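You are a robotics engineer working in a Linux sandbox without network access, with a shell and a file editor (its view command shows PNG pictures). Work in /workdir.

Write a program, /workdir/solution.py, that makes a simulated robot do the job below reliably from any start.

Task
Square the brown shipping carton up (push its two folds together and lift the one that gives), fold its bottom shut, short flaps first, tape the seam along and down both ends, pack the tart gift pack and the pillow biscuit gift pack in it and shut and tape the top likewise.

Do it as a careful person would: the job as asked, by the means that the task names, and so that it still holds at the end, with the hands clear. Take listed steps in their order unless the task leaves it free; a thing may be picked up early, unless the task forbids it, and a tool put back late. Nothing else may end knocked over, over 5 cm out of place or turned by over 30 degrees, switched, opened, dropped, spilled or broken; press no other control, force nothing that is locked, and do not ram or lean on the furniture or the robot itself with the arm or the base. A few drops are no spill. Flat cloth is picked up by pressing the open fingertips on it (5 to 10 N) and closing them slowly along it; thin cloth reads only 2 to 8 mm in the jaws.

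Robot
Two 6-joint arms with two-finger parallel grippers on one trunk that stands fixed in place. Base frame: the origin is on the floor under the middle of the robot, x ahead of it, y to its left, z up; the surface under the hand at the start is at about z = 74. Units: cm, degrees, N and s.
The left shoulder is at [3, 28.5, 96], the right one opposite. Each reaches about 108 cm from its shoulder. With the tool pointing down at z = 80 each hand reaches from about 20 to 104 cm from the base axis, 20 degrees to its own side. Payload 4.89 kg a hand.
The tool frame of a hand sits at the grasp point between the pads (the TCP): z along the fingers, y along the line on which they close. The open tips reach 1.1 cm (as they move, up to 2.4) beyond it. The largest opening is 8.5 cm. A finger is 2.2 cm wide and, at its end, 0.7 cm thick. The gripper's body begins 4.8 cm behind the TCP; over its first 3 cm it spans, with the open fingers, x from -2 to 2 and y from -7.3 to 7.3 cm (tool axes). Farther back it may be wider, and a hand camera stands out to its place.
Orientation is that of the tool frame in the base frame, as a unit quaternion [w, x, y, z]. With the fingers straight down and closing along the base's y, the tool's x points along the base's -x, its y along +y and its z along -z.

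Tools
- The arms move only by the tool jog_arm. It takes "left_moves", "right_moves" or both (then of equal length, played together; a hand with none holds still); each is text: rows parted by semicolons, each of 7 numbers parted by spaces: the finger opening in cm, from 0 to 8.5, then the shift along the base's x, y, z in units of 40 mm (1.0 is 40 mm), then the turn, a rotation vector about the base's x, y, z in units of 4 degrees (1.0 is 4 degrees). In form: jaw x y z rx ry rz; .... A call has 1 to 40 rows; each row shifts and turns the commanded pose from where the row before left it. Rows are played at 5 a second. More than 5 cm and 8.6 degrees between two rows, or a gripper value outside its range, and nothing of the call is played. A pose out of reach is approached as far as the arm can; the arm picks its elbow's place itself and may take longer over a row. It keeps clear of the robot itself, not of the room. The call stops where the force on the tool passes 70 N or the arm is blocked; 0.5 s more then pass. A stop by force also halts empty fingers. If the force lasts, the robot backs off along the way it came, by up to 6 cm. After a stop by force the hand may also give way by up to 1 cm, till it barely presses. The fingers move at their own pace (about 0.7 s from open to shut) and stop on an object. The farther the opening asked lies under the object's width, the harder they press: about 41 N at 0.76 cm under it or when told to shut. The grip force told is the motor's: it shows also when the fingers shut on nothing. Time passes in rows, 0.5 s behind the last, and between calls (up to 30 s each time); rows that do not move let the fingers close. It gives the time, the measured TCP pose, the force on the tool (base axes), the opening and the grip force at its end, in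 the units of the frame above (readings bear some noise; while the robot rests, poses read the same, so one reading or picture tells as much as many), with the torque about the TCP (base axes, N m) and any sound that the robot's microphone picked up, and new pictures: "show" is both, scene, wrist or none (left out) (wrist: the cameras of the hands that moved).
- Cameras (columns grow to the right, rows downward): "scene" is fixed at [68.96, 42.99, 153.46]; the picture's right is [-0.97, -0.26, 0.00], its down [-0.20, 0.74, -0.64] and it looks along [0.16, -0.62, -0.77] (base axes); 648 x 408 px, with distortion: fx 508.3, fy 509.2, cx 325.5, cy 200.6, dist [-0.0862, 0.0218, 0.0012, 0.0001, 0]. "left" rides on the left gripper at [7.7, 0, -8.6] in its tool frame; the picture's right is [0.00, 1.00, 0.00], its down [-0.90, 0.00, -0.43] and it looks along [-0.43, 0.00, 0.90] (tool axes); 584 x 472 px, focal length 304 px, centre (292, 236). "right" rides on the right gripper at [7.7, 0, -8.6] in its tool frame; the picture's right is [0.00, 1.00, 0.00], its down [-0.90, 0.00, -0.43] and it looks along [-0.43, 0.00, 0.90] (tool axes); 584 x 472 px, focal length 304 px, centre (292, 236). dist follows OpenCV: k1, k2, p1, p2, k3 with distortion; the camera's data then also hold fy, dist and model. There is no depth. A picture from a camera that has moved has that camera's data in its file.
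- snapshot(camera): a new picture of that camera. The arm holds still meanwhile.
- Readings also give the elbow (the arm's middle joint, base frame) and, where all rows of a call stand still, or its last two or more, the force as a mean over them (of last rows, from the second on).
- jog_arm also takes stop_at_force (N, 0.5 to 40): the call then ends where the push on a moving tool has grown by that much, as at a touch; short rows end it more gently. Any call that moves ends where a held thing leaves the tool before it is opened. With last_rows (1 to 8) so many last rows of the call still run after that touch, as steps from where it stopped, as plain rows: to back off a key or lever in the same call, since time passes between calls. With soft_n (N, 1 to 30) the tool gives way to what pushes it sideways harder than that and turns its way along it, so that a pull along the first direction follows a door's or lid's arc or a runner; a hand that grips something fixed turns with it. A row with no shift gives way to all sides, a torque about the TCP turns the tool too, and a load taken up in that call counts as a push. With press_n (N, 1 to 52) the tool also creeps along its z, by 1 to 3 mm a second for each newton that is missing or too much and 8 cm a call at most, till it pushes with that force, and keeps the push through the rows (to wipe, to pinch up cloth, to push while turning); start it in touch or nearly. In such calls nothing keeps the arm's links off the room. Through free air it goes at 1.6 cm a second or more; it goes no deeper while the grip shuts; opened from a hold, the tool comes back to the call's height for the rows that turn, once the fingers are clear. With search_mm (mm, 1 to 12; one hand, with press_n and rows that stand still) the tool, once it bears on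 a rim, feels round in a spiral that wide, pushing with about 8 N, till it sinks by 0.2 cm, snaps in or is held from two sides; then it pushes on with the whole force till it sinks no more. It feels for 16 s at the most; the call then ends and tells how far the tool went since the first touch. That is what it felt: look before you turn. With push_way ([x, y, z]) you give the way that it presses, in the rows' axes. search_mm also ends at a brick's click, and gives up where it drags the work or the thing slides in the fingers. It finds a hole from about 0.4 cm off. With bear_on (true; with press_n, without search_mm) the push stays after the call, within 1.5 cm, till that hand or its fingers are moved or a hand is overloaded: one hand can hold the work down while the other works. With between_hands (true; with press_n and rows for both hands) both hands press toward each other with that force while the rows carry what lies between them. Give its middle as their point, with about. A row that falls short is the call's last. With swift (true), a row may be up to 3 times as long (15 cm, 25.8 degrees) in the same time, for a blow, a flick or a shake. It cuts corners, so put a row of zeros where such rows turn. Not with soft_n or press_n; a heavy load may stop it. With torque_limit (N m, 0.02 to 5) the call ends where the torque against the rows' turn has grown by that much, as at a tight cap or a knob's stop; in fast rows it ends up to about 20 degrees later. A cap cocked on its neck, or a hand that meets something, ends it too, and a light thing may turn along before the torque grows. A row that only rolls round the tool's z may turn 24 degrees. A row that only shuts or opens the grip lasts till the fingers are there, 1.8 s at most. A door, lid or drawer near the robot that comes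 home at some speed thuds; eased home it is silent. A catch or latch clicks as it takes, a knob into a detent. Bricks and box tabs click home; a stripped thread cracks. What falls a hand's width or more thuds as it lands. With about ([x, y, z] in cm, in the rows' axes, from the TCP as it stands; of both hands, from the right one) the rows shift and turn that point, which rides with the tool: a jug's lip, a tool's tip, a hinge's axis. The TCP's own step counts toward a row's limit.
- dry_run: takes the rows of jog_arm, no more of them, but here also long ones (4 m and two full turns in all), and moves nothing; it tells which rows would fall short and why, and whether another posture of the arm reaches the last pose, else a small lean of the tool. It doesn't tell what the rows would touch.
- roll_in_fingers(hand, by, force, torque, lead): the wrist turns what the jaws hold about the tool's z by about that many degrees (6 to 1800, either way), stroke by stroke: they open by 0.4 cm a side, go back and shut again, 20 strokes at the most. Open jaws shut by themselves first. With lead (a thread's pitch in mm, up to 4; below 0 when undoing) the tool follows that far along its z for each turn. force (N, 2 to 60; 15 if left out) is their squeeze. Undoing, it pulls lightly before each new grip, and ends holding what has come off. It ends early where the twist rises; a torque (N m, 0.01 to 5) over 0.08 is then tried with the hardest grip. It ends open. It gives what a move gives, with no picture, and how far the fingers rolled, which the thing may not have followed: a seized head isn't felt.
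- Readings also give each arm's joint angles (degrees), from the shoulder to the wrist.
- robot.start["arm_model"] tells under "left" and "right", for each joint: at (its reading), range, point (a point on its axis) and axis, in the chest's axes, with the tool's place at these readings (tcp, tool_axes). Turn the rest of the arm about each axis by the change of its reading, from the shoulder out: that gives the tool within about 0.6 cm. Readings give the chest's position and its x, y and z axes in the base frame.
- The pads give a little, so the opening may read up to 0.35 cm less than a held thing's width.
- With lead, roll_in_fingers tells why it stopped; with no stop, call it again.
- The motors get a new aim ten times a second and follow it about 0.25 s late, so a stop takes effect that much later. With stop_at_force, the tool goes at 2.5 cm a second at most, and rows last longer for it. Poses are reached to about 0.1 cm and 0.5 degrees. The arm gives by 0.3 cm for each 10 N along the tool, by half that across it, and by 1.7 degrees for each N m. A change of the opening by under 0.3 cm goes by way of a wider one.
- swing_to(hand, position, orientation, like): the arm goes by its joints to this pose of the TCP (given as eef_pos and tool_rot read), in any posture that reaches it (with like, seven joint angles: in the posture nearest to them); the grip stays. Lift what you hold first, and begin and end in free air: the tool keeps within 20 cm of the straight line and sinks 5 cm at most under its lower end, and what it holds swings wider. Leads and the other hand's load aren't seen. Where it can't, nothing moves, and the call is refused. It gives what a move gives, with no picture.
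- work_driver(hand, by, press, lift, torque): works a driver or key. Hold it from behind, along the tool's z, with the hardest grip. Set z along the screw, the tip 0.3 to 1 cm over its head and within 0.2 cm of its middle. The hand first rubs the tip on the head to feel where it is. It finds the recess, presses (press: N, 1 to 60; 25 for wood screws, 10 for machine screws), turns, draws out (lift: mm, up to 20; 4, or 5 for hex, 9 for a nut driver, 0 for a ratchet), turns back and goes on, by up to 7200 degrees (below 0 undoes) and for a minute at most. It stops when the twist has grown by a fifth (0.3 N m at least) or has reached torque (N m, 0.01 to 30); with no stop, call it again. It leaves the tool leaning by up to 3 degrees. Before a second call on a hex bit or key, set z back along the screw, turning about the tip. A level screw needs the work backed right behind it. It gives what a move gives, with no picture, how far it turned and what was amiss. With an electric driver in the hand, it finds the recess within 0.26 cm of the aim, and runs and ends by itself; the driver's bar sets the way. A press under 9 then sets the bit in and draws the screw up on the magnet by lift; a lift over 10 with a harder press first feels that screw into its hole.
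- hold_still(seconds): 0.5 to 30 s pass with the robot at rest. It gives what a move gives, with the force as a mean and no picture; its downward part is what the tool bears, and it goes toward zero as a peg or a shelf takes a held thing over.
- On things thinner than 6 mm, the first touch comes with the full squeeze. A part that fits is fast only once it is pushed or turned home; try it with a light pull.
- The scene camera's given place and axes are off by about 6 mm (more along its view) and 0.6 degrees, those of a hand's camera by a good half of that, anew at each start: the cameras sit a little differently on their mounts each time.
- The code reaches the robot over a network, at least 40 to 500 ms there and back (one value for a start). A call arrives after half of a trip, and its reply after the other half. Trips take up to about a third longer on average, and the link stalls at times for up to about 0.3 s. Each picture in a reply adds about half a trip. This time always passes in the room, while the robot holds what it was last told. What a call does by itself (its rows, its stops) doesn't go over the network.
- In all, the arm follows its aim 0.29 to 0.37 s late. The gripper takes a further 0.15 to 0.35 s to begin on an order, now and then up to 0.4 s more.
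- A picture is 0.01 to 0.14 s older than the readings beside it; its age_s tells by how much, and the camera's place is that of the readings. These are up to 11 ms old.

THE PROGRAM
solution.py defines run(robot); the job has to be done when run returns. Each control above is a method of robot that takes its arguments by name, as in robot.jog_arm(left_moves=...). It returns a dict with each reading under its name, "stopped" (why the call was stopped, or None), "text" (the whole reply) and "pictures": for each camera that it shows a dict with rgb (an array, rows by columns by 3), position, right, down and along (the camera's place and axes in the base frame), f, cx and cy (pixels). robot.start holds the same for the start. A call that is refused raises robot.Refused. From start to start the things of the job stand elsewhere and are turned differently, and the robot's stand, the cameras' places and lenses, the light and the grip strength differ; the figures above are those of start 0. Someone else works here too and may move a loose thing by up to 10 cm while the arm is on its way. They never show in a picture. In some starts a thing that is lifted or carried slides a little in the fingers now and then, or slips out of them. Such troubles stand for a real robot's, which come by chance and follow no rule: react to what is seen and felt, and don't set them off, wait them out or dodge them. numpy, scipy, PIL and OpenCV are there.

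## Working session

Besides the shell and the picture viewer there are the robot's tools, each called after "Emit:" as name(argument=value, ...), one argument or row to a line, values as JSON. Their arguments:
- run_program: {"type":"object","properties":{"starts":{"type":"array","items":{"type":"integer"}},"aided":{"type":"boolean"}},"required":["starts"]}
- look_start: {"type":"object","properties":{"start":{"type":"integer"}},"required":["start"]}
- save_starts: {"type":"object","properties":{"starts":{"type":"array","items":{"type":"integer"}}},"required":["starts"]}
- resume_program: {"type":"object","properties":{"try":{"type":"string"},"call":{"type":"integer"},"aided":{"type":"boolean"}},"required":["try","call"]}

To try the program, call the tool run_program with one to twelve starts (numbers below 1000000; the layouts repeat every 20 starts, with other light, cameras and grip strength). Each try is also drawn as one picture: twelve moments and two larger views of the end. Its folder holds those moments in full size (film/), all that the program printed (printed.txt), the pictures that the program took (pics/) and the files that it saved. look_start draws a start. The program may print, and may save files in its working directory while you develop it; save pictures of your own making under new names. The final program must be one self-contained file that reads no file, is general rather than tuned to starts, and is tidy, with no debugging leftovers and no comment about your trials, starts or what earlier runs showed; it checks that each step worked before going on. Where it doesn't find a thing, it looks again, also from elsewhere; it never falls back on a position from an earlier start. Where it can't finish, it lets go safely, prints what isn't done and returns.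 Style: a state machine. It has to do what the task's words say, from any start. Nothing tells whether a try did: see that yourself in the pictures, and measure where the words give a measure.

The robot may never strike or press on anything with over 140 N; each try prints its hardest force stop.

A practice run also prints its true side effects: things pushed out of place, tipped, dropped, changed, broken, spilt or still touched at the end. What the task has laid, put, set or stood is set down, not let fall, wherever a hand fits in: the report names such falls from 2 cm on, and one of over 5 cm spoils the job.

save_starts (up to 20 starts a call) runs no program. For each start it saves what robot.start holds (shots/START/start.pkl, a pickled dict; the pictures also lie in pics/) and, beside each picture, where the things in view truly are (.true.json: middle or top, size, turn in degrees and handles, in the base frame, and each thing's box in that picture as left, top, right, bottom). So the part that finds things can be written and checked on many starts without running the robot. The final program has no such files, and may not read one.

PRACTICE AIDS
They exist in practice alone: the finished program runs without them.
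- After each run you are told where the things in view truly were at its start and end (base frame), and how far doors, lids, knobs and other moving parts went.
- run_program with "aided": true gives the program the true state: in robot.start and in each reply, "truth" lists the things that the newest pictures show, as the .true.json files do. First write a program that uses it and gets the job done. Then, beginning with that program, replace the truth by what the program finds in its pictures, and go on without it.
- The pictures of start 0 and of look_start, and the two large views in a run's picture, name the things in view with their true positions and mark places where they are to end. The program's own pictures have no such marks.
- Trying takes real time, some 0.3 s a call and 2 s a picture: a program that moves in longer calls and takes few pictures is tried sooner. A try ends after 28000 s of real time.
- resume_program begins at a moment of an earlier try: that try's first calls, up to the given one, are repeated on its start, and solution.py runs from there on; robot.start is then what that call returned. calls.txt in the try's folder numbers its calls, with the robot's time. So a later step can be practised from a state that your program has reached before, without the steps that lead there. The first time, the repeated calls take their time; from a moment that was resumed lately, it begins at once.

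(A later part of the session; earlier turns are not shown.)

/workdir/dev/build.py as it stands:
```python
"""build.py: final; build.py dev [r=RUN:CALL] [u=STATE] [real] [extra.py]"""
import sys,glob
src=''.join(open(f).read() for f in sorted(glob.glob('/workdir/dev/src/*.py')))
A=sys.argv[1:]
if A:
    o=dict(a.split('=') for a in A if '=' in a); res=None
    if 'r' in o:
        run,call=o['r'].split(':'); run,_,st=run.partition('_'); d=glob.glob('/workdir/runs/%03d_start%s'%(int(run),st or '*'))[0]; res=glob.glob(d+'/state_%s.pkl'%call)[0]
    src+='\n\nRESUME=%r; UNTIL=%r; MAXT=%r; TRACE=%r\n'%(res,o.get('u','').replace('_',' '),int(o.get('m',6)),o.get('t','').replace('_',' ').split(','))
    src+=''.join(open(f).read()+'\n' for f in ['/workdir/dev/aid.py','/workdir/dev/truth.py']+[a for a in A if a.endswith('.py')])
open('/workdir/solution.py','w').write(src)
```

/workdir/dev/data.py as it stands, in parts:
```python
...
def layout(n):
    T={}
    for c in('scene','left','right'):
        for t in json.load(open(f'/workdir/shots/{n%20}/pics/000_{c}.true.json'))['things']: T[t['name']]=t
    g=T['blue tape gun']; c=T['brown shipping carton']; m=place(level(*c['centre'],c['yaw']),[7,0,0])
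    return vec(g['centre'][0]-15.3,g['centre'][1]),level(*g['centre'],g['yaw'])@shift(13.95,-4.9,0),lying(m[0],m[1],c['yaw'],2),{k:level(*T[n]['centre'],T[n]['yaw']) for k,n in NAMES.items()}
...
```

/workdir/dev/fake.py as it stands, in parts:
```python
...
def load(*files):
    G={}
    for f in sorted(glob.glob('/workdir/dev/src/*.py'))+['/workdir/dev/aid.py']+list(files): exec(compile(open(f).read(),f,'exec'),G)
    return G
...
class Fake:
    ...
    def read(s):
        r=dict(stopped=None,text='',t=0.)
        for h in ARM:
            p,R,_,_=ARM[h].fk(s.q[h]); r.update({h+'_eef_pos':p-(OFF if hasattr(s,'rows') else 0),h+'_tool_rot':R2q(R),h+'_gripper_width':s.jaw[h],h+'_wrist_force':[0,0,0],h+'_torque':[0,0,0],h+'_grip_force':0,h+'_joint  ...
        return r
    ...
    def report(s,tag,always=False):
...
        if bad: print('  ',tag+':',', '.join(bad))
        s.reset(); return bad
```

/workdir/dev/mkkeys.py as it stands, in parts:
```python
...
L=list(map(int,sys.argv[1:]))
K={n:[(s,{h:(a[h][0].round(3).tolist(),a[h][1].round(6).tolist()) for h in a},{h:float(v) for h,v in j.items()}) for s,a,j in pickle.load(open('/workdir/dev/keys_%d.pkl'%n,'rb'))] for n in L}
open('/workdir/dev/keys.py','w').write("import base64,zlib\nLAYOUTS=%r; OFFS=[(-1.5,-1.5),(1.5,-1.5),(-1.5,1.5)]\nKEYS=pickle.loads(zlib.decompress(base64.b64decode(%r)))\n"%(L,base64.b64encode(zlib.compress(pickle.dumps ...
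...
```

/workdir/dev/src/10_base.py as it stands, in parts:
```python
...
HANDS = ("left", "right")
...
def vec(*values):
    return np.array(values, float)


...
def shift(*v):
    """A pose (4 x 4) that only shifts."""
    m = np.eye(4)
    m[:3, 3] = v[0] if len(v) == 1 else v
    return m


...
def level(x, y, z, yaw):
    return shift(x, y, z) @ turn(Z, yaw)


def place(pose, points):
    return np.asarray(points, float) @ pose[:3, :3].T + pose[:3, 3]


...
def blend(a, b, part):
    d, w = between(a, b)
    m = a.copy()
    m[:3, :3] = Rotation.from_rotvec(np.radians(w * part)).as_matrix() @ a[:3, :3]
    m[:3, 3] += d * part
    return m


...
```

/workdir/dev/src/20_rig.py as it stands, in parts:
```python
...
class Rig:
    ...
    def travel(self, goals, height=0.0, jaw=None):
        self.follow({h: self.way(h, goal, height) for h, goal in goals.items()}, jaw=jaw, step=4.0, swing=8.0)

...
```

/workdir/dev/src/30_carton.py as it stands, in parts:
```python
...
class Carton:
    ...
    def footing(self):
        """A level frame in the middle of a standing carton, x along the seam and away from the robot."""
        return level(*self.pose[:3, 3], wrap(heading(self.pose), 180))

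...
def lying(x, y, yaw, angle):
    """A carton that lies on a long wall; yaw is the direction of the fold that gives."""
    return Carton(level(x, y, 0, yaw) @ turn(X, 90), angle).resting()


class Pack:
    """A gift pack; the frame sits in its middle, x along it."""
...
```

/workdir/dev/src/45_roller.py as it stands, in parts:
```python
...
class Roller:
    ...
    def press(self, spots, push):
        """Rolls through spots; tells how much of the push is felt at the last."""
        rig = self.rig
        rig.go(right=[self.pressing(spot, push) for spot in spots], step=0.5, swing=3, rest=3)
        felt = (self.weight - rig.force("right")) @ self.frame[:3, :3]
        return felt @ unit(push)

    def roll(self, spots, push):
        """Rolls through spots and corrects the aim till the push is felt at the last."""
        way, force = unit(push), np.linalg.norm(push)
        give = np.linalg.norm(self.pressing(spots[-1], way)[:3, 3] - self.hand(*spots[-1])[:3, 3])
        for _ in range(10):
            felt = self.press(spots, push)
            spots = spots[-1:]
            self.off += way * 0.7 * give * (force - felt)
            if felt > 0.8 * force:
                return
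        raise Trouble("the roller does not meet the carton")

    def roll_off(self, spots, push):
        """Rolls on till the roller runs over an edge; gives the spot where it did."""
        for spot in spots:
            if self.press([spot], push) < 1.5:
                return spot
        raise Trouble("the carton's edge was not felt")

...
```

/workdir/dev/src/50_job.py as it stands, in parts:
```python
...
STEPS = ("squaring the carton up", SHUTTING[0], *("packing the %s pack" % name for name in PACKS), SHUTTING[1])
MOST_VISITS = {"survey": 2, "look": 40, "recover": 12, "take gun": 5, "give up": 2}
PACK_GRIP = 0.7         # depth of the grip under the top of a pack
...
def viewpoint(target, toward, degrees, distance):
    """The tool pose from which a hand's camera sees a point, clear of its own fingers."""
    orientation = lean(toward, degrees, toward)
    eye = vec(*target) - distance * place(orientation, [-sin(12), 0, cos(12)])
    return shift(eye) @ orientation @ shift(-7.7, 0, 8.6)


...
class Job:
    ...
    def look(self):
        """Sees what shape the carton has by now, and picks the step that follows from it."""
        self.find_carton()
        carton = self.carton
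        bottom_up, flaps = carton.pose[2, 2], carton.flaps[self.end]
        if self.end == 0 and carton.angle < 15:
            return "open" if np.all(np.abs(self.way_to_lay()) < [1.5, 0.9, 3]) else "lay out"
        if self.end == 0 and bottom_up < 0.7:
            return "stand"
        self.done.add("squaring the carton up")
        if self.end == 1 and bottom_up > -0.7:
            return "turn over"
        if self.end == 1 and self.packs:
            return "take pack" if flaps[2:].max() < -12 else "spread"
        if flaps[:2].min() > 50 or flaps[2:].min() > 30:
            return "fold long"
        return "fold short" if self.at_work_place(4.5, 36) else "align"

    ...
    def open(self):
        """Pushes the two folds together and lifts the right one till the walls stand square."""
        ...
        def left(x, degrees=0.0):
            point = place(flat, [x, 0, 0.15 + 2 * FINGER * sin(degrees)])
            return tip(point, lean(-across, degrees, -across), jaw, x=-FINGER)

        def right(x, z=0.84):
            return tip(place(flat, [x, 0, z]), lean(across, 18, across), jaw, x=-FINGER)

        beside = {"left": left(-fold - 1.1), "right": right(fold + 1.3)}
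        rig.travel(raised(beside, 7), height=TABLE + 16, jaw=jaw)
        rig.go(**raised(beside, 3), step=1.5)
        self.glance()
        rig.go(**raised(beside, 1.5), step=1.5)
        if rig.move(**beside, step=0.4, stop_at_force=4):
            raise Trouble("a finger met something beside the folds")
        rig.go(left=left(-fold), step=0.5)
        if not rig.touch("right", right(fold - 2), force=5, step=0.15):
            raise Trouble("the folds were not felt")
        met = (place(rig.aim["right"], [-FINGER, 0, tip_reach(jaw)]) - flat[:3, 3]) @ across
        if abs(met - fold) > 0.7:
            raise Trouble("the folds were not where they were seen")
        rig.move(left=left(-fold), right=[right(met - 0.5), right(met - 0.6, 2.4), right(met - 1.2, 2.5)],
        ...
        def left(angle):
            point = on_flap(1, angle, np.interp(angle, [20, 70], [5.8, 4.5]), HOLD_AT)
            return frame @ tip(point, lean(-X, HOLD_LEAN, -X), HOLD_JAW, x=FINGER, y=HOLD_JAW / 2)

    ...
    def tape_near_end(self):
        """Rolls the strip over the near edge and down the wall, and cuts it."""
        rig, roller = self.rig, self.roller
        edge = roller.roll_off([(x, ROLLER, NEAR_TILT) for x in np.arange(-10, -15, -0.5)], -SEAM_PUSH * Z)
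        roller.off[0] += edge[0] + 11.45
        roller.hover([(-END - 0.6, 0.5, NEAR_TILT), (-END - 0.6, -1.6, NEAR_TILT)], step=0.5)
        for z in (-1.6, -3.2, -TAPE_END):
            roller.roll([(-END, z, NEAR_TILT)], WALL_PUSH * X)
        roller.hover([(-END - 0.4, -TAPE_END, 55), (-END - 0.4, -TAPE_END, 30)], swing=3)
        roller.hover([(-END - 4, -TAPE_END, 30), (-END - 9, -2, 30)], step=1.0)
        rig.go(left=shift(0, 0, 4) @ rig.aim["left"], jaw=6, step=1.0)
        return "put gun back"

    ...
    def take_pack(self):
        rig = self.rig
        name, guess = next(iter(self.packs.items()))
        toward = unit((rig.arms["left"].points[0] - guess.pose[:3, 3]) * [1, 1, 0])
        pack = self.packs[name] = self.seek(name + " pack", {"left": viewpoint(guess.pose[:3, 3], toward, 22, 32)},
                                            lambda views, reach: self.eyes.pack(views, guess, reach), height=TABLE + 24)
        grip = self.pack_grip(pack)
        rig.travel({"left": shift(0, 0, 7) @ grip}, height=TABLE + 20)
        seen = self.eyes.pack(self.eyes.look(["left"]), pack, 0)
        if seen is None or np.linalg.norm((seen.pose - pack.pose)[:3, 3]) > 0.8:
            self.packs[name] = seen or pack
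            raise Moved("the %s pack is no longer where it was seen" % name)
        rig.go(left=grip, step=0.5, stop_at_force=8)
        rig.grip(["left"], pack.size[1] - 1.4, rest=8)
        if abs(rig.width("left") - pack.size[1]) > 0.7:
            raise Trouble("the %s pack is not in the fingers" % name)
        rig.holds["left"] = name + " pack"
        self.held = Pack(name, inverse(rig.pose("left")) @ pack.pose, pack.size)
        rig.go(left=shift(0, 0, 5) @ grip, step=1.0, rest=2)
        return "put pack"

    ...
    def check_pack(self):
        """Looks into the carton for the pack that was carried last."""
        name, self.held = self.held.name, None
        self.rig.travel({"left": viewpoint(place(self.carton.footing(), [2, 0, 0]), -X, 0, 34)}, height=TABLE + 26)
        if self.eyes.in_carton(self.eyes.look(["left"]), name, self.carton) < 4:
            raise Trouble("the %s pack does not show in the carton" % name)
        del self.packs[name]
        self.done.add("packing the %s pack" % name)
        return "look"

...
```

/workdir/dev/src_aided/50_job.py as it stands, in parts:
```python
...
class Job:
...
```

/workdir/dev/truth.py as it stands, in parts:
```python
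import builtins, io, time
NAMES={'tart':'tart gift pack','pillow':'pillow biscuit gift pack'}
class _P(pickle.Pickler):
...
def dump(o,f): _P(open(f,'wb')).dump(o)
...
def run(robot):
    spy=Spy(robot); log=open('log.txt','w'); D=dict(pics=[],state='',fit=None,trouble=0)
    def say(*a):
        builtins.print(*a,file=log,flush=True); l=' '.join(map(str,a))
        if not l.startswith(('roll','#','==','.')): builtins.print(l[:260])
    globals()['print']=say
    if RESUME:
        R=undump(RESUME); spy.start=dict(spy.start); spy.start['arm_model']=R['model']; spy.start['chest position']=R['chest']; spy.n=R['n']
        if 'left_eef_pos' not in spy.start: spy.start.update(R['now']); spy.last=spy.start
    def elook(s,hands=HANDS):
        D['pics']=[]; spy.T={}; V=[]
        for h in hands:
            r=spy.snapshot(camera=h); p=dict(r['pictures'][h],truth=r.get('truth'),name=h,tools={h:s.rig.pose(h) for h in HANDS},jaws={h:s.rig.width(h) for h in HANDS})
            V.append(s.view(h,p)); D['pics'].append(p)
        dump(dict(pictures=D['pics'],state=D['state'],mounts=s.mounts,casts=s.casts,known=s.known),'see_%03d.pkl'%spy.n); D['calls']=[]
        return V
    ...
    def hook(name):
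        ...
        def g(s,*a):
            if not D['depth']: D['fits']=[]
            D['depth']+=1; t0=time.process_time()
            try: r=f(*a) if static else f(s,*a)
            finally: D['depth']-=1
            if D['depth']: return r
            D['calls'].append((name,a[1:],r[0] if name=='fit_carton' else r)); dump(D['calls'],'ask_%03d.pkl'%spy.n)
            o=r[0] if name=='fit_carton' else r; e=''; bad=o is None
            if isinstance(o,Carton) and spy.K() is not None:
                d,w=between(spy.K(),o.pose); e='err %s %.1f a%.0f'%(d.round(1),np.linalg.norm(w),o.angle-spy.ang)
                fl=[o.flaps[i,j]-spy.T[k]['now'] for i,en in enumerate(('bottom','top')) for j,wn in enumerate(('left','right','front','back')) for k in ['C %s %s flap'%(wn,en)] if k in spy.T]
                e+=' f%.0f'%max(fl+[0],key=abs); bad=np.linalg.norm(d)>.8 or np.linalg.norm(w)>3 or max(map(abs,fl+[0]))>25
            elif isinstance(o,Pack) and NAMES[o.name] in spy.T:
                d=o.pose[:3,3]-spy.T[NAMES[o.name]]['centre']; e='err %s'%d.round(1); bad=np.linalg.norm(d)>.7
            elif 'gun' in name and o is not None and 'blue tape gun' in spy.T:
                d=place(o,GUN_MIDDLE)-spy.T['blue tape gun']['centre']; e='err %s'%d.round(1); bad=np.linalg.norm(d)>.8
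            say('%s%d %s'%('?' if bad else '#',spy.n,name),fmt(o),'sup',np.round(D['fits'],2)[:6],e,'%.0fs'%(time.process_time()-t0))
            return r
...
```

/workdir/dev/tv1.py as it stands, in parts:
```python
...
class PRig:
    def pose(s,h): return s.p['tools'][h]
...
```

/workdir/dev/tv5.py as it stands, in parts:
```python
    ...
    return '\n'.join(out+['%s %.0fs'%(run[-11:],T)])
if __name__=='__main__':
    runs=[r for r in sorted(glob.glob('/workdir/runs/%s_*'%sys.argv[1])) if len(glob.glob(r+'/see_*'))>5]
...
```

```bash
cd /workdir/dev; cat fake.py | head -60; cat > t3.py <<'E'
"""kinematic dry run of the whole job on all layouts, perfect sight"""
from fake import *
import json,pickle
G=load(); globals().update({k:v for k,v in G.items() if not k.startswith('__')})
G['print']=lambda *a:None
def layout(n):
    T={}
    for c in('scene','left','right'):
        for t in json.load(open(f'/workdir/shots/{n}/pics/000_{c}.true.json'))['things']: T[t['name']]=t
    g=T['blue tape gun']; c=T['brown shipping carton']; m=place(level(*c['centre'],c['yaw']),[7,0,0])
    return vec(g['centre'][0]-15.3,g['centre'][1]),level(*g['centre'],g['yaw'])@shift(13.95,-4.9,0),lying(m[0],m[1],c['yaw'],2),{k:level(*T[n]['centre'],T[n]['yaw']) for k,n in(('tart','tart gift pack'),('pillow','pillow biscuit gift pack'))}
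class Blind:
    def __init__(s,L,j): s.L=L; s.j=j
    def look(s,h=HANDS): return [None]*len(h)
    def table(s,v): return level(*(s.L[0]-[1.4,19.8]),74,0)
    def leaflet(s,v,t): return t@shift(38,44,0)
    def carton(s,v,g,e,r): return s.L[2] if r==28 else g
    def fit_carton(s,v,g): return g,type('F',(),dict(support=1))
    def gun(s,v,g,r): return s.L[1] if r==36 else g
    def pack(s,v,g,r): return Pack(g.name,s.L[3][g.name])
    def held_gun(s,v,g): return g
    held_pack=held_gun
    def in_carton(s,*a): return 50
    def tape_shown(s,*a): return {}
class FRig(Rig):
    heard=property(lambda s:'rip',lambda s,v:None)
    def move(s,left=None,right=None,**k):
        if k.get('stop_at_force',99)<7:
            f={'open':.38,'turn over':.5,'lay out':.55,'put pack':.88,'put gun back':.72}.get(s.state,1)
            if s.state=='open' and left is not None: return super().move(left,right)
            if isinstance(left,list): super().move(left[:-1]); left=left[-1]
            super().move(*[None if w is None else blend(s.aim[h],w,f) for h,w in zip(HANDS,(left,right))]); return 'touch'
        return super().move(left,right,**k)
    def width(s,h): return {'stand':.35,'align':.35,'fold long':.35,'take gun':2.2,'take pack':5.5,'put pack':5.5}.get(getattr(s,'state',''),8.5)
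    def force(s,h):
        return vec(0,0,0)
    def wait(s,t): pass
src=open('/workdir/dev/src/45_roller.py').read().replace('felt > 0.8 * force','True').replace('(force - felt)','0').replace('press([spot], push) < 1.5','press([spot], push) < 1.5 and (spot[1] > .5 and spot[0] > 0 or -12 < spot[0] < -11.4)'); exec(src,G)
def dry(n):
    L=layout(n); f=Fake(tuple(L[0].round(1).tolist())); f.start.update(arm_model=kin.M); f.start['chest position']=[0,0,96]; f.Refused=KeyError
    j=Job(f); j.rig=FRig(f); j.eyes=Blind(L,j); st='survey'; print('layout',n)
    j.rig.state=f.state='over'
    for g in OVERVIEWS: j.rig.travel(g,height=108)
    f.report('over')
    while st:
        j.rig.state=st; f.state=st+str(j.end)
        try: nx=getattr(j,st.replace(' ','_'))()
        except Trouble as e: print('  ',st,'TROUBLE',e); break
        f.report(st+str(j.end)); st=nx
    pickle.dump(f.keys,open('/workdir/dev/keys_%d.pkl'%n,'wb'))
if __name__=='__main__':
    for n in map(int,sys.argv[1:]) if sys.argv[1:] else range(20): dry(n)
E
export OMP_NUM_THREADS=1; time python3 t3.py 0 10 11 2>&1 | cut -c1-200
```

```text
"""offline kinematic stand-in: reach, joint limits, gaps to wall/table/leaflet/other arm"""
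import sys,glob; sys.path.insert(0,'/workdir/dev')
import kin
from kin import ARM,gap,boxgap,room
import numpy as np
from lib import R2q,Rot
def load(*files):
    G={}
    for f in sorted(glob.glob('/workdir/dev/src/*.py'))+['/workdir/dev/aid.py']+list(files): exec(compile(open(f).read(),f,'exec'),G)
    return G
import os; OFF=np.array(eval(os.environ.get('OFF','0,0,0')),float)
STANDS=[(64,-54.5),(64,-44.5),(49,-39.5),(49,-54.5),(59,-39.5)]
class Fake:
    class Refused(Exception): pass
    def __init__(s,stand,q=None):
        s.x0,s.y0=stand; s.q=q or {h:ARM[h].q0.copy() for h in ARM}; s.jaw={h:8.5 for h in ARM}; s.aim={h:ARM[h].fk(s.q[h])[:2] for h in ARM}; s.reset(); s.start=s.read(); s.boxes={}; s.rows=0; s.keys=[]
    def reset(s): s.w={}
    def low(s,k,v,extra=''):
        if k not in s.w or v<s.w[k][0]: s.w[k]=(v,extra)
    def read(s):
        r=dict(stopped=None,text='',t=0.)
        for h in ARM:
            p,R,_,_=ARM[h].fk(s.q[h]); r.update({h+'_eef_pos':p-(OFF if hasattr(s,'rows') else 0),h+'_tool_rot':R2q(R),h+'_gripper_width':s.jaw[h],h+'_wrist_force':[0,0,0],h+'_torque':[0,0,0],h+'_grip_force':0,h+'_joint angles':list(np.insert(s.q[h],2,0))})
        return r
    def jog_arm(s,left_moves=None,right_moves=None,**k):
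        M={h:[np.array(l.split(),float) for l in m.split(';')] for h,m in(('left',left_moves),('right',right_moves)) if m}
        for i in range(len(next(iter(M.values())))):
            s.rows+=1
            for h in M:
                v=M[h][i]; p,R=s.aim[h]; s.aim[h]=(p+4*v[1:4],Rot.from_rotvec(np.radians(4*v[4:])).as_matrix()@R); s.jaw[h]=v[0]
                q,e=ARM[h].ik(s.aim[h][0]+OFF,s.aim[h][1],s.q[h]); H=h[0].upper(); s.low(H+'jump',-np.abs(q-s.q[h]).max()); s.q[h]=q
                s.low(H+'err',-e); m=np.minimum(q-ARM[h].lim[:,0],ARM[h].lim[:,1]-q); m[2]=min(m[2]+10,99); s.low(H+'lim',m.min(),'j%d'%(m.argmin()+1)); s.low(H+'elbow',q[2]); s.low(H+'fold',160-q[2]); s.low(H+'wrist',148-q[4]); s.low(H+'sing',abs(q[4]))
            if i%2==0 or i==len(M[h])-1: s.check()
            if i%3==2 or i==len(M[h])-1: s.keys.append((getattr(s,'state',''),dict(s.aim),dict(s.jaw)))
        return s.read()
    def check(s):
        B={h:ARM[h].balls(s.q[h],s.jaw[h]) for h in ARM}; g=gap(B['left'],B['right']); s.low('arms',g[0],'%d/%d'%g[1:])
        for h in ARM:
            for k,v in room(B[h],(s.x0+15.3,s.y0)).items(): s.low(h[0].upper()+k,v)
            for k,(c,R,half,parts) in s.boxes.items():
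                v,n=boxgap(B[h][np.isin(B[h][:,4],parts)],c,R,half); s.low(h[0].upper()+k,v,'p%d'%n)
    def hold_still(s,**k): return s.read()
    def report(s,tag,always=False):
        lim=dict(fold=5,wrist=6,jump=-25,err=-.15,lim=3,elbow=14,sing=10,wall=1,table=1,leaf=1)
        bad=['%s %.1f%s'%(k,v,e and '('+e+')') for k,(v,e) in s.w.items() if always or v<lim.get(k[1:],1.1 if k=='arms' else 1)]
        if bad: print('  ',tag+':',', '.join(bad))
        s.reset(); return bad
layout 0
   check pack1: Lerr -18.5, Lelbow 2.0
   look1: Ljump -26.2, Lelbow 4.1
   check pack1: Lerr -18.5, Lelbow 2.0
   look1: Ljump -26.2, Lelbow 4.1
layout 10
   check pack1: Ljump -35.0, Lerr -42.9, Lelbow 2.0
   look1: Ljump -35.0, Lerr -19.5, Lelbow 2.0
   check pack1: Ljump -35.0, Lerr -42.9, Lelbow 2.0
   look1: Ljump -35.0, Lerr -19.5, Lelbow 2.0
layout 11
   stand0: Rtable 0.7
   take pack1: Lleaf -2.1
real	1m2.667s
user	1m1.796s
sys	0m0.197s
```

```bash
cd /workdir/dev; python3 - <<'E'
s=open('src/50_job.py').read()
a='viewpoint(place(self.carton.footing(), [2, 0, 0]), -X, 0, 34)'
s=s.replace(a,'viewpoint(self.carton.pose[:3, 3], vec(-0.6, 1, 0), 12, 32)')
open('src/50_job.py','w').write(s)
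E
export OMP_NUM_THREADS=1; (python3 t3.py 10 5 > /tmp/a.txt 2>&1 &  python3 t3.py 0 19 > /tmp/b.txt 2>&1; wait); cat /tmp/a.txt /tmp/b.txt | cut -c1-200; python3 build.py dev
```

```text
layout 10
layout 5
layout 0
layout 19
   stand0: Rtable 0.8
   take pack1: Lleaf 0.5
```

Emit:
run_program(
  starts=[60,61,62,63],
  aided=true,
)

```text
start 60: the program ran to its end; ended at 813 s after 323 calls; force stops 0; side effects: none; picture: runs/034_start60/film.png
truly, at the start (base frame, cm): brown shipping carton middle [89.2, -16.5, 74.2], turned -124.0 degrees; tart gift pack middle [71.5, 0.3, 75.9], turned 172.0 degrees; brown shipping carton inside top [85.5, -14.0, 81.3], turned -124.0 degrees; pillow biscuit gift pack middle [93.7, 0.8, 75.9], turned -11.0 degrees; brown shipping carton right bottom flap middle [72.9, -26.0, 74.4], turned to -0.0 degrees (shut 90.0, open 0.0); brown shipping carton back bottom flap middle [74.2, -23.3, 75.1], turned to 0.0 degrees (shut 90.0, open 0.0); brown shipping carton right wall middle [79.7, -30.6, 74.4], turned to 2.0 degrees (shut 90.0, open 0.0); brown shipping carton back wall middle [81.4, -28.1, 75.1], turned to 178.0 degrees (shut 90.0, open 0.0); blue tape gun middle [79.3, -49.5, 76.9], turned 2.0 degrees; brown shipping carton back top flap middle [88.6, -32.9, 75.1], turned to 0.0 degrees (shut 90.0, open 0.0)
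truly, at the end (base frame, cm): brown shipping carton middle [70.0, -22.9, 86.1], turned -17.0 degrees; tart gift pack middle [66.4, 2.2, 75.9], turned 148.0 degrees; brown shipping carton inside top [72.1, -16.0, 90.6], turned -17.0 degrees; pillow biscuit gift pack middle [93.7, 0.8, 75.9], turned -11.0 degrees; brown shipping carton left bottom flap middle [66.0, -14.3, 90.8], turned to 89.9 degrees (shut 90.0, open 0.0); brown shipping carton back bottom flap middle [73.7, -12.8, 91.2], turned to 90.2 degrees (shut 90.0, open 0.0); brown shipping carton front bottom flap middle [71.0, -19.5, 91.2], turned to 90.2 degrees (shut 90.0, open 0.0); brown shipping carton left wall middle [62.7, -13.1, 86.1], turned to 87.5 degrees (shut 90.0, open 0.0); brown shipping carton right bottom flap middle [78.7, -18.0, 90.8], turned to 89.9 degrees (shut 90.0, open 0.0); brown shipping carton back wall middle [74.8, -9.4, 86.1], turned to 92.5 degrees (shut 90.0, open 0.0); brown shipping carton right wall middle [82.1, -19.1, 86.1], turned to 87.5 degrees (shut 90.0, open 0.0); brown shipping carton left top flap middle [62.7, -13.1, 77.9], turned to 0.0 degrees (shut 90.0, open 0.0); brown shipping carton back top flap middle [74.8, -9.4, 77.5], turned to 0.6 degrees (shut 90.0, open 0.0); brown shipping carton front top flap middle [70.0, -22.8, 77.5], turned to 1.0 degrees (shut 90.0, open 0.0)
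truly, parts that move: brown shipping carton right bottom flap turns from 90 (shut) to 0 (open) degrees: -0 at the start, -3.3 to 140.6 on the way, 89.9 at the end; brown shipping carton back bottom flap turns from 90 (shut) to 0 (open) degrees: 0 at the start, -0.4 to 90.3 on the way, 90.2 at the end; brown shipping carton right wall turns from 90 (shut) to 0 (open) degrees: 2 at the start, 2 to 135 on the way, 87.5 at the end; brown shipping carton back wall turns from 90 (shut) to 0 (open) degrees: 178 at the start, 45 to 178 on the way, 92.5 at the end; brown shipping carton back top flap turns from 90 (shut) to 0 (open) degrees: 0 at the start, 0 to 1.5 on the way, 0.6 at the end; brown shipping carton left bottom flap turns from 90 (shut) to 0 (open) degrees: 0 at the start, -27 to 143.4 on the way, 89.9 at the end; brown shipping carton front bottom flap turns from 90 (shut) to 0 (open) degrees: 0 at the start, 0 to 90.3 on the way, 90.2 at the end; brown shipping carton left wall turns from 90 (shut) to 0 (open) degrees: 2 at the start, 2 to 135 on the way, 87.5 at the end
s at the shoulder); short by 3.6 cm and 6.0 degrees)
  !296  left hand out of reach, approached as far as the arm can: row 12 (row 12: the arm would meet the other arm; short by 0.8 cm and 5.0 degrees)
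  !297  left hand out of reach, approached as far as the arm can: row 1 (row 1: the arm would meet the other arm; short by 1.1 cm and 6.0 degrees)
  !298  left hand out of reach, approached as far as the arm can: row 1 (row 1: the arm would meet the other arm; short by 1.2 cm and 8.0 degrees)
  !299  left hand out of reach, approached as far as the arm can: row 1 (row 1: the arm would meet the other arm; short by 2.9 cm and 8.0 degrees)
  !300  left hand out of reach, approached as far as the arm can: row 1 (row 1: the arm would meet the other arm; short by 3.0 cm and 8.0 degrees)
@300 fold long: a move was out of reach
  !307  left hand out of reach, approached as far as the arm can: row 12 (row 12: the arm would meet the other arm; short by 1.0 cm and 6.0 degrees)
  !308  left hand out of reach, approached as far as the arm can: row 1 (row 1: the arm would meet the other arm; short by 1.2 cm and 6.0 degrees)
  !309  left hand out of reach, approached as far as the arm can: row 1 (row 1: the arm would meet the other arm; short by 1.0 cm and 6.0 degrees)
  !310  left hand out of reach, approached as far as the arm can: row 1 (row 1: the arm would meet the other arm; short by 3.0 cm and 8.0 degrees)
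  !311  left hand out of reach, approached as far as the arm can: row 1 (row 1: the arm would meet the other arm; short by 2.9 cm and 8.0 degrees)
@311 fold long: a move was out of reach
  !318  left hand out of reach, approached as far as the arm can: row 12 (row 12: the arm would meet the other arm; short by 1.0 cm and 5.0 degrees)
  !319  left hand out of reach, approached as far as the arm can: row 1 (row 1: the arm would meet the other arm; short by 1.3 cm and 6.0 degrees)
  !320  left hand out of reach, approached as far as the arm can: row 1 (row 1: the arm would meet the other arm; short by 1.0 cm and 7.0 degrees)
  !321  left hand out of reach, approached as far as the arm can: row 1 (row 1: the arm would meet the other arm; short by 3.0 cm and 8.0 degrees)
  !322  left hand out of reach, approached as far as the arm can: row 1 (row 1: the arm would meet the other arm; short by 3.0 cm and 8.0 degrees)
@322 ^^^^^^
  File "solution.py", line 309, in follow
    raise Trouble("a move was " + stopped.split(";")[0])
<run_path>.Trouble: a move was out of reach

start 61: the program ran to its end; ended at 800 s after 307 calls; force stops 3, the hardest at 352 N; side effects: none; picture: runs/034_start61/film.png
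truly, at the start (base frame, cm): tart gift pack middle [74.5, 9.0, 75.9], turned -145.0 degrees; brown shipping carton inside top [78.7, -11.9, 81.3], turned -87.0 degrees; pillow biscuit gift pack middle [90.3, 10.5, 75.9], turned -37.0 degrees; brown shipping carton back bottom flap middle [75.3, -26.1, 75.1], turned to 0.0 degrees (shut 90.0, open 0.0); brown shipping carton front bottom flap middle [74.6, -12.1, 74.2], turned to 0.0 degrees (shut 90.0, open 0.0); brown shipping carton left bottom flap middle [74.8, -9.1, 74.8], turned to 0.0 degrees (shut 90.0, open 0.0); brown shipping carton right bottom flap middle [75.8, -29.1, 74.4], turned to -0.0 degrees (shut 90.0, open 0.0); brown shipping carton back wall middle [83.9, -25.6, 75.1], turned to 178.0 degrees (shut 90.0, open 0.0); brown shipping carton left wall middle [83.1, -8.6, 74.8], turned to 2.0 degrees (shut 90.0, open 0.0); blue tape gun middle [74.3, -44.5, 76.9], turned 2.0 degrees; brown shipping carton back top flap middle [92.5, -25.2, 75.1], turned to 0.0 degrees (shut 90.0, open 0.0); brown shipping carton left top flap middle [91.3, -8.2, 74.8], turned to 0.0 degrees (shut 90.0, open 0.0); brown shipping carton front top flap middle [91.8, -11.2, 74.2], turned to 0.0 degrees (shut 90.0, open 0.0)
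truly, at the end (base frame, cm): brown shipping carton middle [80.7, -22.7, 86.1], turned -16.0 degrees; tart gift pack middle [78.5, 13.6, 75.9], turned -151.0 degrees; brown shipping carton inside top [82.7, -15.8, 90.6], turned -16.0 degrees; pillow biscuit gift pack middle [90.5, 10.5, 75.9], turned -38.0 degrees; brown shipping carton left bottom flap middle [76.5, -14.1, 90.8], turned to 89.9 degrees (shut 90.0, open 0.0); brown shipping carton back bottom flap middle [84.1, -12.4, 91.2], turned to 90.2 degrees (shut 90.0, open 0.0); brown shipping carton left wall middle [73.1, -13.0, 86.1], turned to 88.2 degrees (shut 90.0, open 0.0); brown shipping carton front bottom flap middle [81.7, -19.3, 91.2], turned to 90.2 degrees (shut 90.0, open 0.0); brown shipping carton back wall middle [85.1, -9.0, 86.1], turned to 91.8 degrees (shut 90.0, open 0.0); brown shipping carton left top flap middle [73.1, -13.0, 77.9], turned to -0.1 degrees (shut 90.0, open 0.0); brown shipping carton back top flap middle [85.0, -9.1, 77.5], turned to 1.1 degrees (shut 90.0, open 0.0); brown shipping carton front top flap middle [80.7, -22.6, 77.5], turned to 0.9 degrees (shut 90.0, open 0.0)
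truly, parts that move: brown shipping carton back bottom flap turns from 90 (shut) to 0 (open) degrees: 0 at the start, -0.3 to 90.3 on the way, 90.2 at the end; brown shipping carton front bottom flap turns from 90 (shut) to 0 (open) degrees: 0 at the start, 0 to 90.3 on the way, 90.2 at the end; brown shipping carton left bottom flap turns from 90 (shut) to 0 (open) degrees: 0 at the start, -30.4 to 142.6 on the way, 89.9 at the end; brown shipping carton right bottom flap turns from 90 (shut) to 0 (open) degrees: -0 at the start, -0.5 to 141 on the way, 89.9 at the end; brown shipping carton back wall turns from 90 (shut) to 0 (open) degrees: 178 at the start, 45 to 178 on the way, 91.8 at the end; brown shipping carton left wall turns from 90 (shut) to 0 (open) degrees: 2 at the start, 2 to 135 on the way, 88.2 at the end; brown shipping carton back top flap turns from 90 (shut) to 0 (open) degrees: 0 at the start, 0 to 3 on the way, 1.1 at the end; brown shipping carton left top flap turns from 90 (shut) to 0 (open) degrees: 0 at the start, -0.1 to 0 on the way, -0.1 at the end
ld long: a move was out of reach
  !285  left hand out of reach, approached as far as the arm can: row 12 (row 12: the arm would meet the other arm; short by 1.4 cm and 7.0 degrees)
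  !286  left hand out of reach, approached as far as the arm can: row 1 (row 1: the arm would meet the other arm; short by 1.4 cm and 8.0 degrees)
  !287  left hand out of reach, approached as far as the arm can: row 6 (row 6: the arm would meet the robot's body; short by 0.5 cm and 2.0 degrees)
  !288  left hand out of reach, approached as far as the arm can: row 2 (row 2: the arm would meet the robot's body; short by 1.0 cm and 2.0 degrees)
  !289  left hand out of reach, approached as far as the arm can: row 1 (row 1: the arm would meet the robot's body; short by 3.1 cm and 3.0 degrees)
@289 fold long: a move was out of reach
  !293  left hand out of reach, approached as far as the arm can: row 1 (row 1: the arm would meet the robot's body; short by 0.9 cm and 0.0 degrees)
  !294 stopped in row 2 (left hand): the force on the tool passed its limit at 352 N (the readings are from after the 
@294 look: a move was stopped in row 2 (left hand): the force on the tool passed its limit at 352 N (the readings are from after the stop)
  !296 stopped in row 1 (left hand): the force on the tool passed its limit at 229 N (the readings are from after the left hand out of reach, approached as far as the arm can: row 1 (row 1: the arm can't take that pose from this posture; short by 0.0 cm and 5.
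  !298 stopped in row 5 (left hand): the force on the tool passed its limit at 224 N (the readings are from after the 
  !302  left hand out of reach, approached as far as the arm can: row 12 (row 12: the arm would meet the other arm; short by 1.8 cm and 7.0 degrees)
  !303  left hand out of reach, approached as far as the arm can: row 1 (row 1: the arm would meet the other arm; short by 1.4 cm and 5.0 degrees)
  !304  left hand out of reach, approached as far as the arm can: row 1 (row 1: the arm would meet the other arm; short by 1.5 cm and 8.0 degrees)
  !305  left hand out of reach, approached as far as the arm can: row 1 (row 1: the arm would meet the other arm; short by 3.0 cm and 7.0 degrees)
  !306  left hand out of reach, approached as far as the arm can: row 1 (row 1: the arm would meet the other arm; short by 3.1 cm and 7.0 degrees)
@306 ^^^^^^
  File "solution.py", line 309, in follow
    raise Trouble("a move was " + stopped.split(";")[0])
<run_path>.Trouble: a move was out of reach

start 62: the program ran to its end; ended at 832 s after 307 calls; force stops 4, the hardest at 206 N; side effects: parcel left is still touched; parcel front bottom is still touched; picture: runs/034_start62/film.png
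truly, at the start (base frame, cm): brown shipping carton middle [65.5, -19.4, 74.2], turned -90.0 degrees; tart gift pack middle [59.0, -0.4, 75.9], turned 1.0 degrees; brown shipping carton inside top [61.0, -19.4, 81.3], turned -90.0 degrees; pillow biscuit gift pack middle [77.1, -0.5, 75.9], turned -107.0 degrees; brown shipping carton back bottom flap middle [56.9, -33.4, 75.1], turned to 0.0 degrees (shut 90.0, open 0.0); brown shipping carton back wall middle [65.5, -33.4, 75.1], turned to 178.0 degrees (shut 90.0, open 0.0); brown shipping carton back top flap middle [74.1, -33.4, 75.1], turned to 0.0 degrees (shut 90.0, open 0.0); brown shipping carton front bottom flap middle [56.9, -19.4, 74.2], turned to 0.0 degrees (shut 90.0, open 0.0); blue tape gun middle [64.3, -54.5, 76.9], turned 2.0 degrees; brown shipping carton left bottom flap middle [57.3, -16.4, 74.8], turned to 0.0 degrees (shut 90.0, open 0.0); brown shipping carton left wall middle [65.5, -16.4, 74.8], turned to 2.0 degrees (shut 90.0, open 0.0); brown shipping carton front top flap middle [74.1, -19.4, 74.2], turned to 0.0 degrees (shut 90.0, open 0.0); brown shipping carton left top flap middle [73.7, -16.4, 74.8], turned to 0.0 degrees (shut 90.0, open 0.0); carton leaflet middle [99.9, -26.4, 87.3], turned -90.0 degrees
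truly, at the end (base frame, cm): brown shipping carton middle [73.1, -36.0, 86.1], turned -49.0 degrees; tart gift pack middle [59.0, -0.4, 75.9], turned 1.0 degrees; brown shipping carton inside top [78.5, -31.3, 90.6], turned -49.0 degrees; pillow biscuit gift pack middle [77.1, -0.5, 75.9], turned -107.0 degrees; brown shipping carton left bottom flap middle [74.3, -26.5, 90.8], turned to 89.8 degrees (shut 90.0, open 0.0); brown shipping carton left wall middle [72.0, -23.7, 86.1], turned to 88.6 degrees (shut 90.0, open 0.0); brown shipping carton front bottom flap middle [75.8, -33.7, 91.2], turned to 90.1 degrees (shut 90.0, open 0.0); brown shipping carton back bottom flap middle [81.5, -29.2, 91.2], turned to 90.1 degrees (shut 90.0, open 0.0); brown shipping carton left top flap middle [72.0, -23.7, 77.9], turned to -0.1 degrees (shut 90.0, open 0.0); brown shipping carton back wall middle [84.2, -26.9, 86.1], turned to 91.4 degrees (shut 90.0, open 0.0); brown shipping carton right bottom flap middle [83.0, -36.4, 90.8], turned to 89.8 degrees (shut 90.0, open 0.0); brown shipping carton front top flap middle [73.1, -36.0, 77.5], turned to 1.0 degrees (shut 90.0, open 0.0); brown shipping carton back top flap middle [84.1, -26.9, 77.5], turned to 1.0 degrees (shut 90.0, open 0.0); brown shipping carton right wall middle [85.3, -39.2, 86.1], turned to 88.6 degrees (shut 90.0, open 0.0); brown shipping carton right top flap middle [85.2, -39.1, 77.9], turned to 1.4 degrees (shut 90.0, open 0.0); blue tape gun middle [64.8, -54.8, 76.9], turned -8.0 degrees
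truly, parts that move: brown shipping carton back bottom flap turns from 90 (shut) to 0 (open) degrees: 0 at the start, -1.5 to 90.3 on the way, 90.1 at the end; brown shipping carton back wall turns from 90 (shut) to 0 (open) degrees: 178 at the start, 45 to 178 on the way, 91.4 at the end; brown shipping carton back top flap turns from 90 (shut) to 0 (open) degrees: 0 at the start, -0.1 to 1.9 on the way, 1 at the end; brown shipping carton front bottom flap turns from 90 (shut) to 0 (open) degrees: 0 at the start, -1.5 to 90.3 on the way, 90.1 at the end; brown shipping carton left bottom flap turns from 90 (shut) to 0 (open) degrees: 0 at the start, -26 to 142.1 on the way, 89.8 at the end; brown shipping carton left wall turns from 90 (shut) to 0 (open) degrees: 2 at the start, 2 to 135 on the way, 88.6 at the end; brown shipping carton front top flap turns from 90 (shut) to 0 (open) degrees: 0 at the start, -1.8 to 1.9 on the way, 1 at the end; brown shipping carton left top flap turns from 90 (shut) to 0 (open) degrees: 0 at the start, -0.1 to 0 on the way, -0.1 at the end
 1.0 degrees)
  !279  left hand out of reach, approached as far as the arm can: row 1 (row 1: the arm would meet the robot's body; short by 3.3 cm and 3.0 degrees)
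@279 fold long: a move was out of reach
  !283 stopped in row 1 (left hand): the force on the tool passed its limit at 206 N (the readings are from after the 
@283 look: a move was stopped in row 1 (left hand): the force on the tool passed its limit at 206 N (the readings are from after the stop)
  !285 stopped in row 1 (left hand): the force on the tool passed its limit at 198 N (the readings are from after the 
  !287 stopped in row 3 (left hand): the force on the tool passed its limit at 114 N (the readings are from after the 
  !291  left hand out of reach, approached as far as the arm can: row 17 (row 17: the arm would meet the robot's body; short by 0.4 cm and 1.0 degrees)
  !292  left hand out of reach, approached as far as the arm can: row 2 (row 2: joint 3 at its end (1 is at the shoulder); short by 2.0 cm and 3.0 degrees)
  !293  left hand out of reach, approached as far as the arm can: row 1 (row 1: joint 3 at its end (1 is at the shoulder); short by 3.0 cm and 4.0 degrees)
  !294 stopped in row 1 (left hand): the force on the tool passed its limit at 70 N (the readings are from after the  left hand out of reach, approached as far as the arm can: row 1 (row 1: joint 3 at its end (1 is at the shoulder); short by 2.5 cm and 4.0 deg
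@294 fold long: a move was stopped in row 1 (left hand): the force on the tool passed its limit at 70 N (the readings are from after the stop)
  !302  left hand out of reach, approached as far as the arm can: row 15 (row 15: the arm would meet the robot's body; short by 0.4 cm and 2.0 degrees)
  !303  left hand out of reach, approached as far as the arm can: row 3 (row 3: joint 3 at its end (1 is at the shoulder); short by 1.3 cm and 2.0 degrees)
  !304  left hand out of reach, approached as far as the arm can: row 1 (row 1: joint 3 at its end (1 is at the shoulder); short by 1.4 cm and 2.0 degrees)
  !305  left hand out of reach, approached as far as the arm can: row 1 (row 1: joint 3 at its end (1 is at the shoulder); short by 3.1 cm and 4.0 degrees)
  !306  left hand out of reach, approached as far as the arm can: row 1 (row 1: joint 3 at its end (1 is at the shoulder); short by 3.0 cm and 4.0 degrees)
@306 ^^^^^^
  File "solution.py", line 309, in follow
    raise Trouble("a move was " + stopped.split(";")[0])
<run_path>.Trouble: a move was out of reach

start 63: the program ran to its end; ended at 796 s after 316 calls; force stops 0; side effects: parcel gun is still touched; picture: runs/034_start63/film.png
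truly, at the start (base frame, cm): brown shipping carton middle [78.1, -11.1, 74.2], turned -76.0 degrees; tart gift pack middle [75.8, 5.2, 75.9], turned 11.0 degrees; brown shipping carton inside top [73.8, -12.2, 81.3], turned -76.0 degrees; pillow biscuit gift pack middle [93.3, 8.4, 75.9], turned -1.0 degrees; brown shipping carton back bottom flap middle [73.1, -26.7, 75.1], turned to 0.0 degrees (shut 90.0, open 0.0); brown shipping carton front bottom flap middle [69.8, -13.2, 74.2], turned to 0.0 degrees (shut 90.0, open 0.0); blue tape gun middle [79.4, -44.5, 76.9], turned 2.0 degrees; brown shipping carton left bottom flap middle [69.4, -10.1, 74.8], turned to 0.0 degrees (shut 90.0, open 0.0); brown shipping carton back wall middle [81.5, -24.7, 75.1], turned to 178.0 degrees (shut 90.0, open 0.0); brown shipping carton left wall middle [77.4, -8.2, 74.8], turned to 2.0 degrees (shut 90.0, open 0.0)
truly, at the end (base frame, cm): brown shipping carton middle [69.4, -18.5, 86.1], turned -27.0 degrees; tart gift pack middle [75.8, 5.2, 75.9], turned 11.0 degrees; brown shipping carton inside top [72.6, -12.1, 90.6], turned -27.0 degrees; pillow biscuit gift pack middle [93.3, 8.4, 75.9], turned -1.0 degrees; blue tape gun middle [93.1, -27.2, 101.9], turned 151.0 degrees; brown shipping carton right bottom flap middle [78.9, -15.1, 90.8], turned to 89.9 degrees (shut 90.0, open 0.0); brown shipping carton right wall middle [82.0, -16.8, 86.1], turned to 87.3 degrees (shut 90.0, open 0.0); brown shipping carton left bottom flap middle [66.9, -9.4, 90.8], turned to 89.9 degrees (shut 90.0, open 0.0); brown shipping carton back bottom flap middle [74.8, -9.1, 91.2], turned to 90.1 degrees (shut 90.0, open 0.0); carton leaflet middle [108.8, -26.7, 87.3],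 turned -85.0 degrees; brown shipping carton front bottom flap middle [71.0, -15.3, 91.2], turned to 90.2 degrees (shut 90.0, open 0.0); brown shipping carton left wall middle [63.8, -7.6, 86.1], turned to 87.3 degrees (shut 90.0, open 0.0); brown shipping carton back wall middle [76.4, -6.0, 86.1], turned to 92.7 degrees (shut 90.0, open 0.0); brown shipping carton left top flap middle [63.8, -7.6, 77.9], turned to 0.0 degrees (shut 90.0, open 0.0)
truly, parts that move: brown shipping carton back bottom flap turns from 90 (shut) to 0 (open) degrees: 0 at the start, -1.2 to 90.3 on the way, 90.1 at the end; brown shipping carton front bottom flap turns from 90 (shut) to 0 (open) degrees: 0 at the start, 0 to 90.3 on the way, 90.2 at the end; brown shipping carton left bottom flap turns from 90 (shut) to 0 (open) degrees: 0 at the start, -26.9 to 142.4 on the way, 89.9 at the end; brown shipping carton back wall turns from 90 (shut) to 0 (open) degrees: 178 at the start, 45 to 178 on the way, 92.7 at the end; brown shipping carton left wall turns from 90 (shut) to 0 (open) degrees: 2 at the start, 2 to 135 on the way, 87.3 at the end; brown shipping carton left top flap turns from 90 (shut) to 0 (open) degrees: 0 at the start, 0 to 0 on the way, 0 at the end; brown shipping carton front top flap turns from 90 (shut) to 0 (open) degrees: 0 at the start, -0.4 to 1.7 on the way, 0.6 at the end; brown shipping carton back top flap turns from 90 (shut) to 0 (open) degrees: 0 at the start, 0 to 2.2 on the way, 0.8 at the end
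  !126  heard: snap
@139 check seam: no tape shows on the far end
  !193  heard: snap
@206 check seam: no tape shows on the far end
  !260  heard: snap
@274 check seam: no tape shows on the far end
  !299  right hand out of reach, approached as far as the arm can: row 18 (row 18: joint 3 at its end (1 is at the shoulder); short by 1.2 cm and 3.0 degrees)
@299 tape far end: a move was out of reach
  !303  right hand out of reach, approached as far as the arm can: row 2 (row 2: joint 3 at its end (1 is at the shoulder); short by 1.0 cm and 0.0 degrees)
  !305  right hand out of reach, approached as far as the arm can: row 1 (row 1: joint 3 at its end (1 is at the shoulder); short by 1.0 cm and 0.0 degrees)
@305 put gun back: a move was out of reach
  !308  right hand out of reach, approached as far as the arm can: row 2 (row 2: joint 3 at its end (1 is at the shoulder); short by 1.1 cm and 0.0 degrees)
  !310  right hand out of reach, approached as far as the arm can: row 1 (row 1: joint 3 at its end (1 is at the shoulder); short by 1.1 cm and 0.0 degrees)
@310 put gun back: a move was out of reach
  !313  right hand out of reach, approached as far as the arm can: row 2 (row 2: joint 3 at its end (1 is at the shoulder); short by 1.1 cm and 0.0 degrees)
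  !315  right hand out of reach, approached as far as the arm can: row 1 (row 1: joint 3 at its end (1 is at the shoulder); short by 1.9 cm and 0.0 degrees)
@315 ^^^^^^^^^^
  File "solution.py", line 286, in go
    raise Trouble("a move was " + stopped.split(";")[0])
<run_path>.Trouble: a move was out of reach
```

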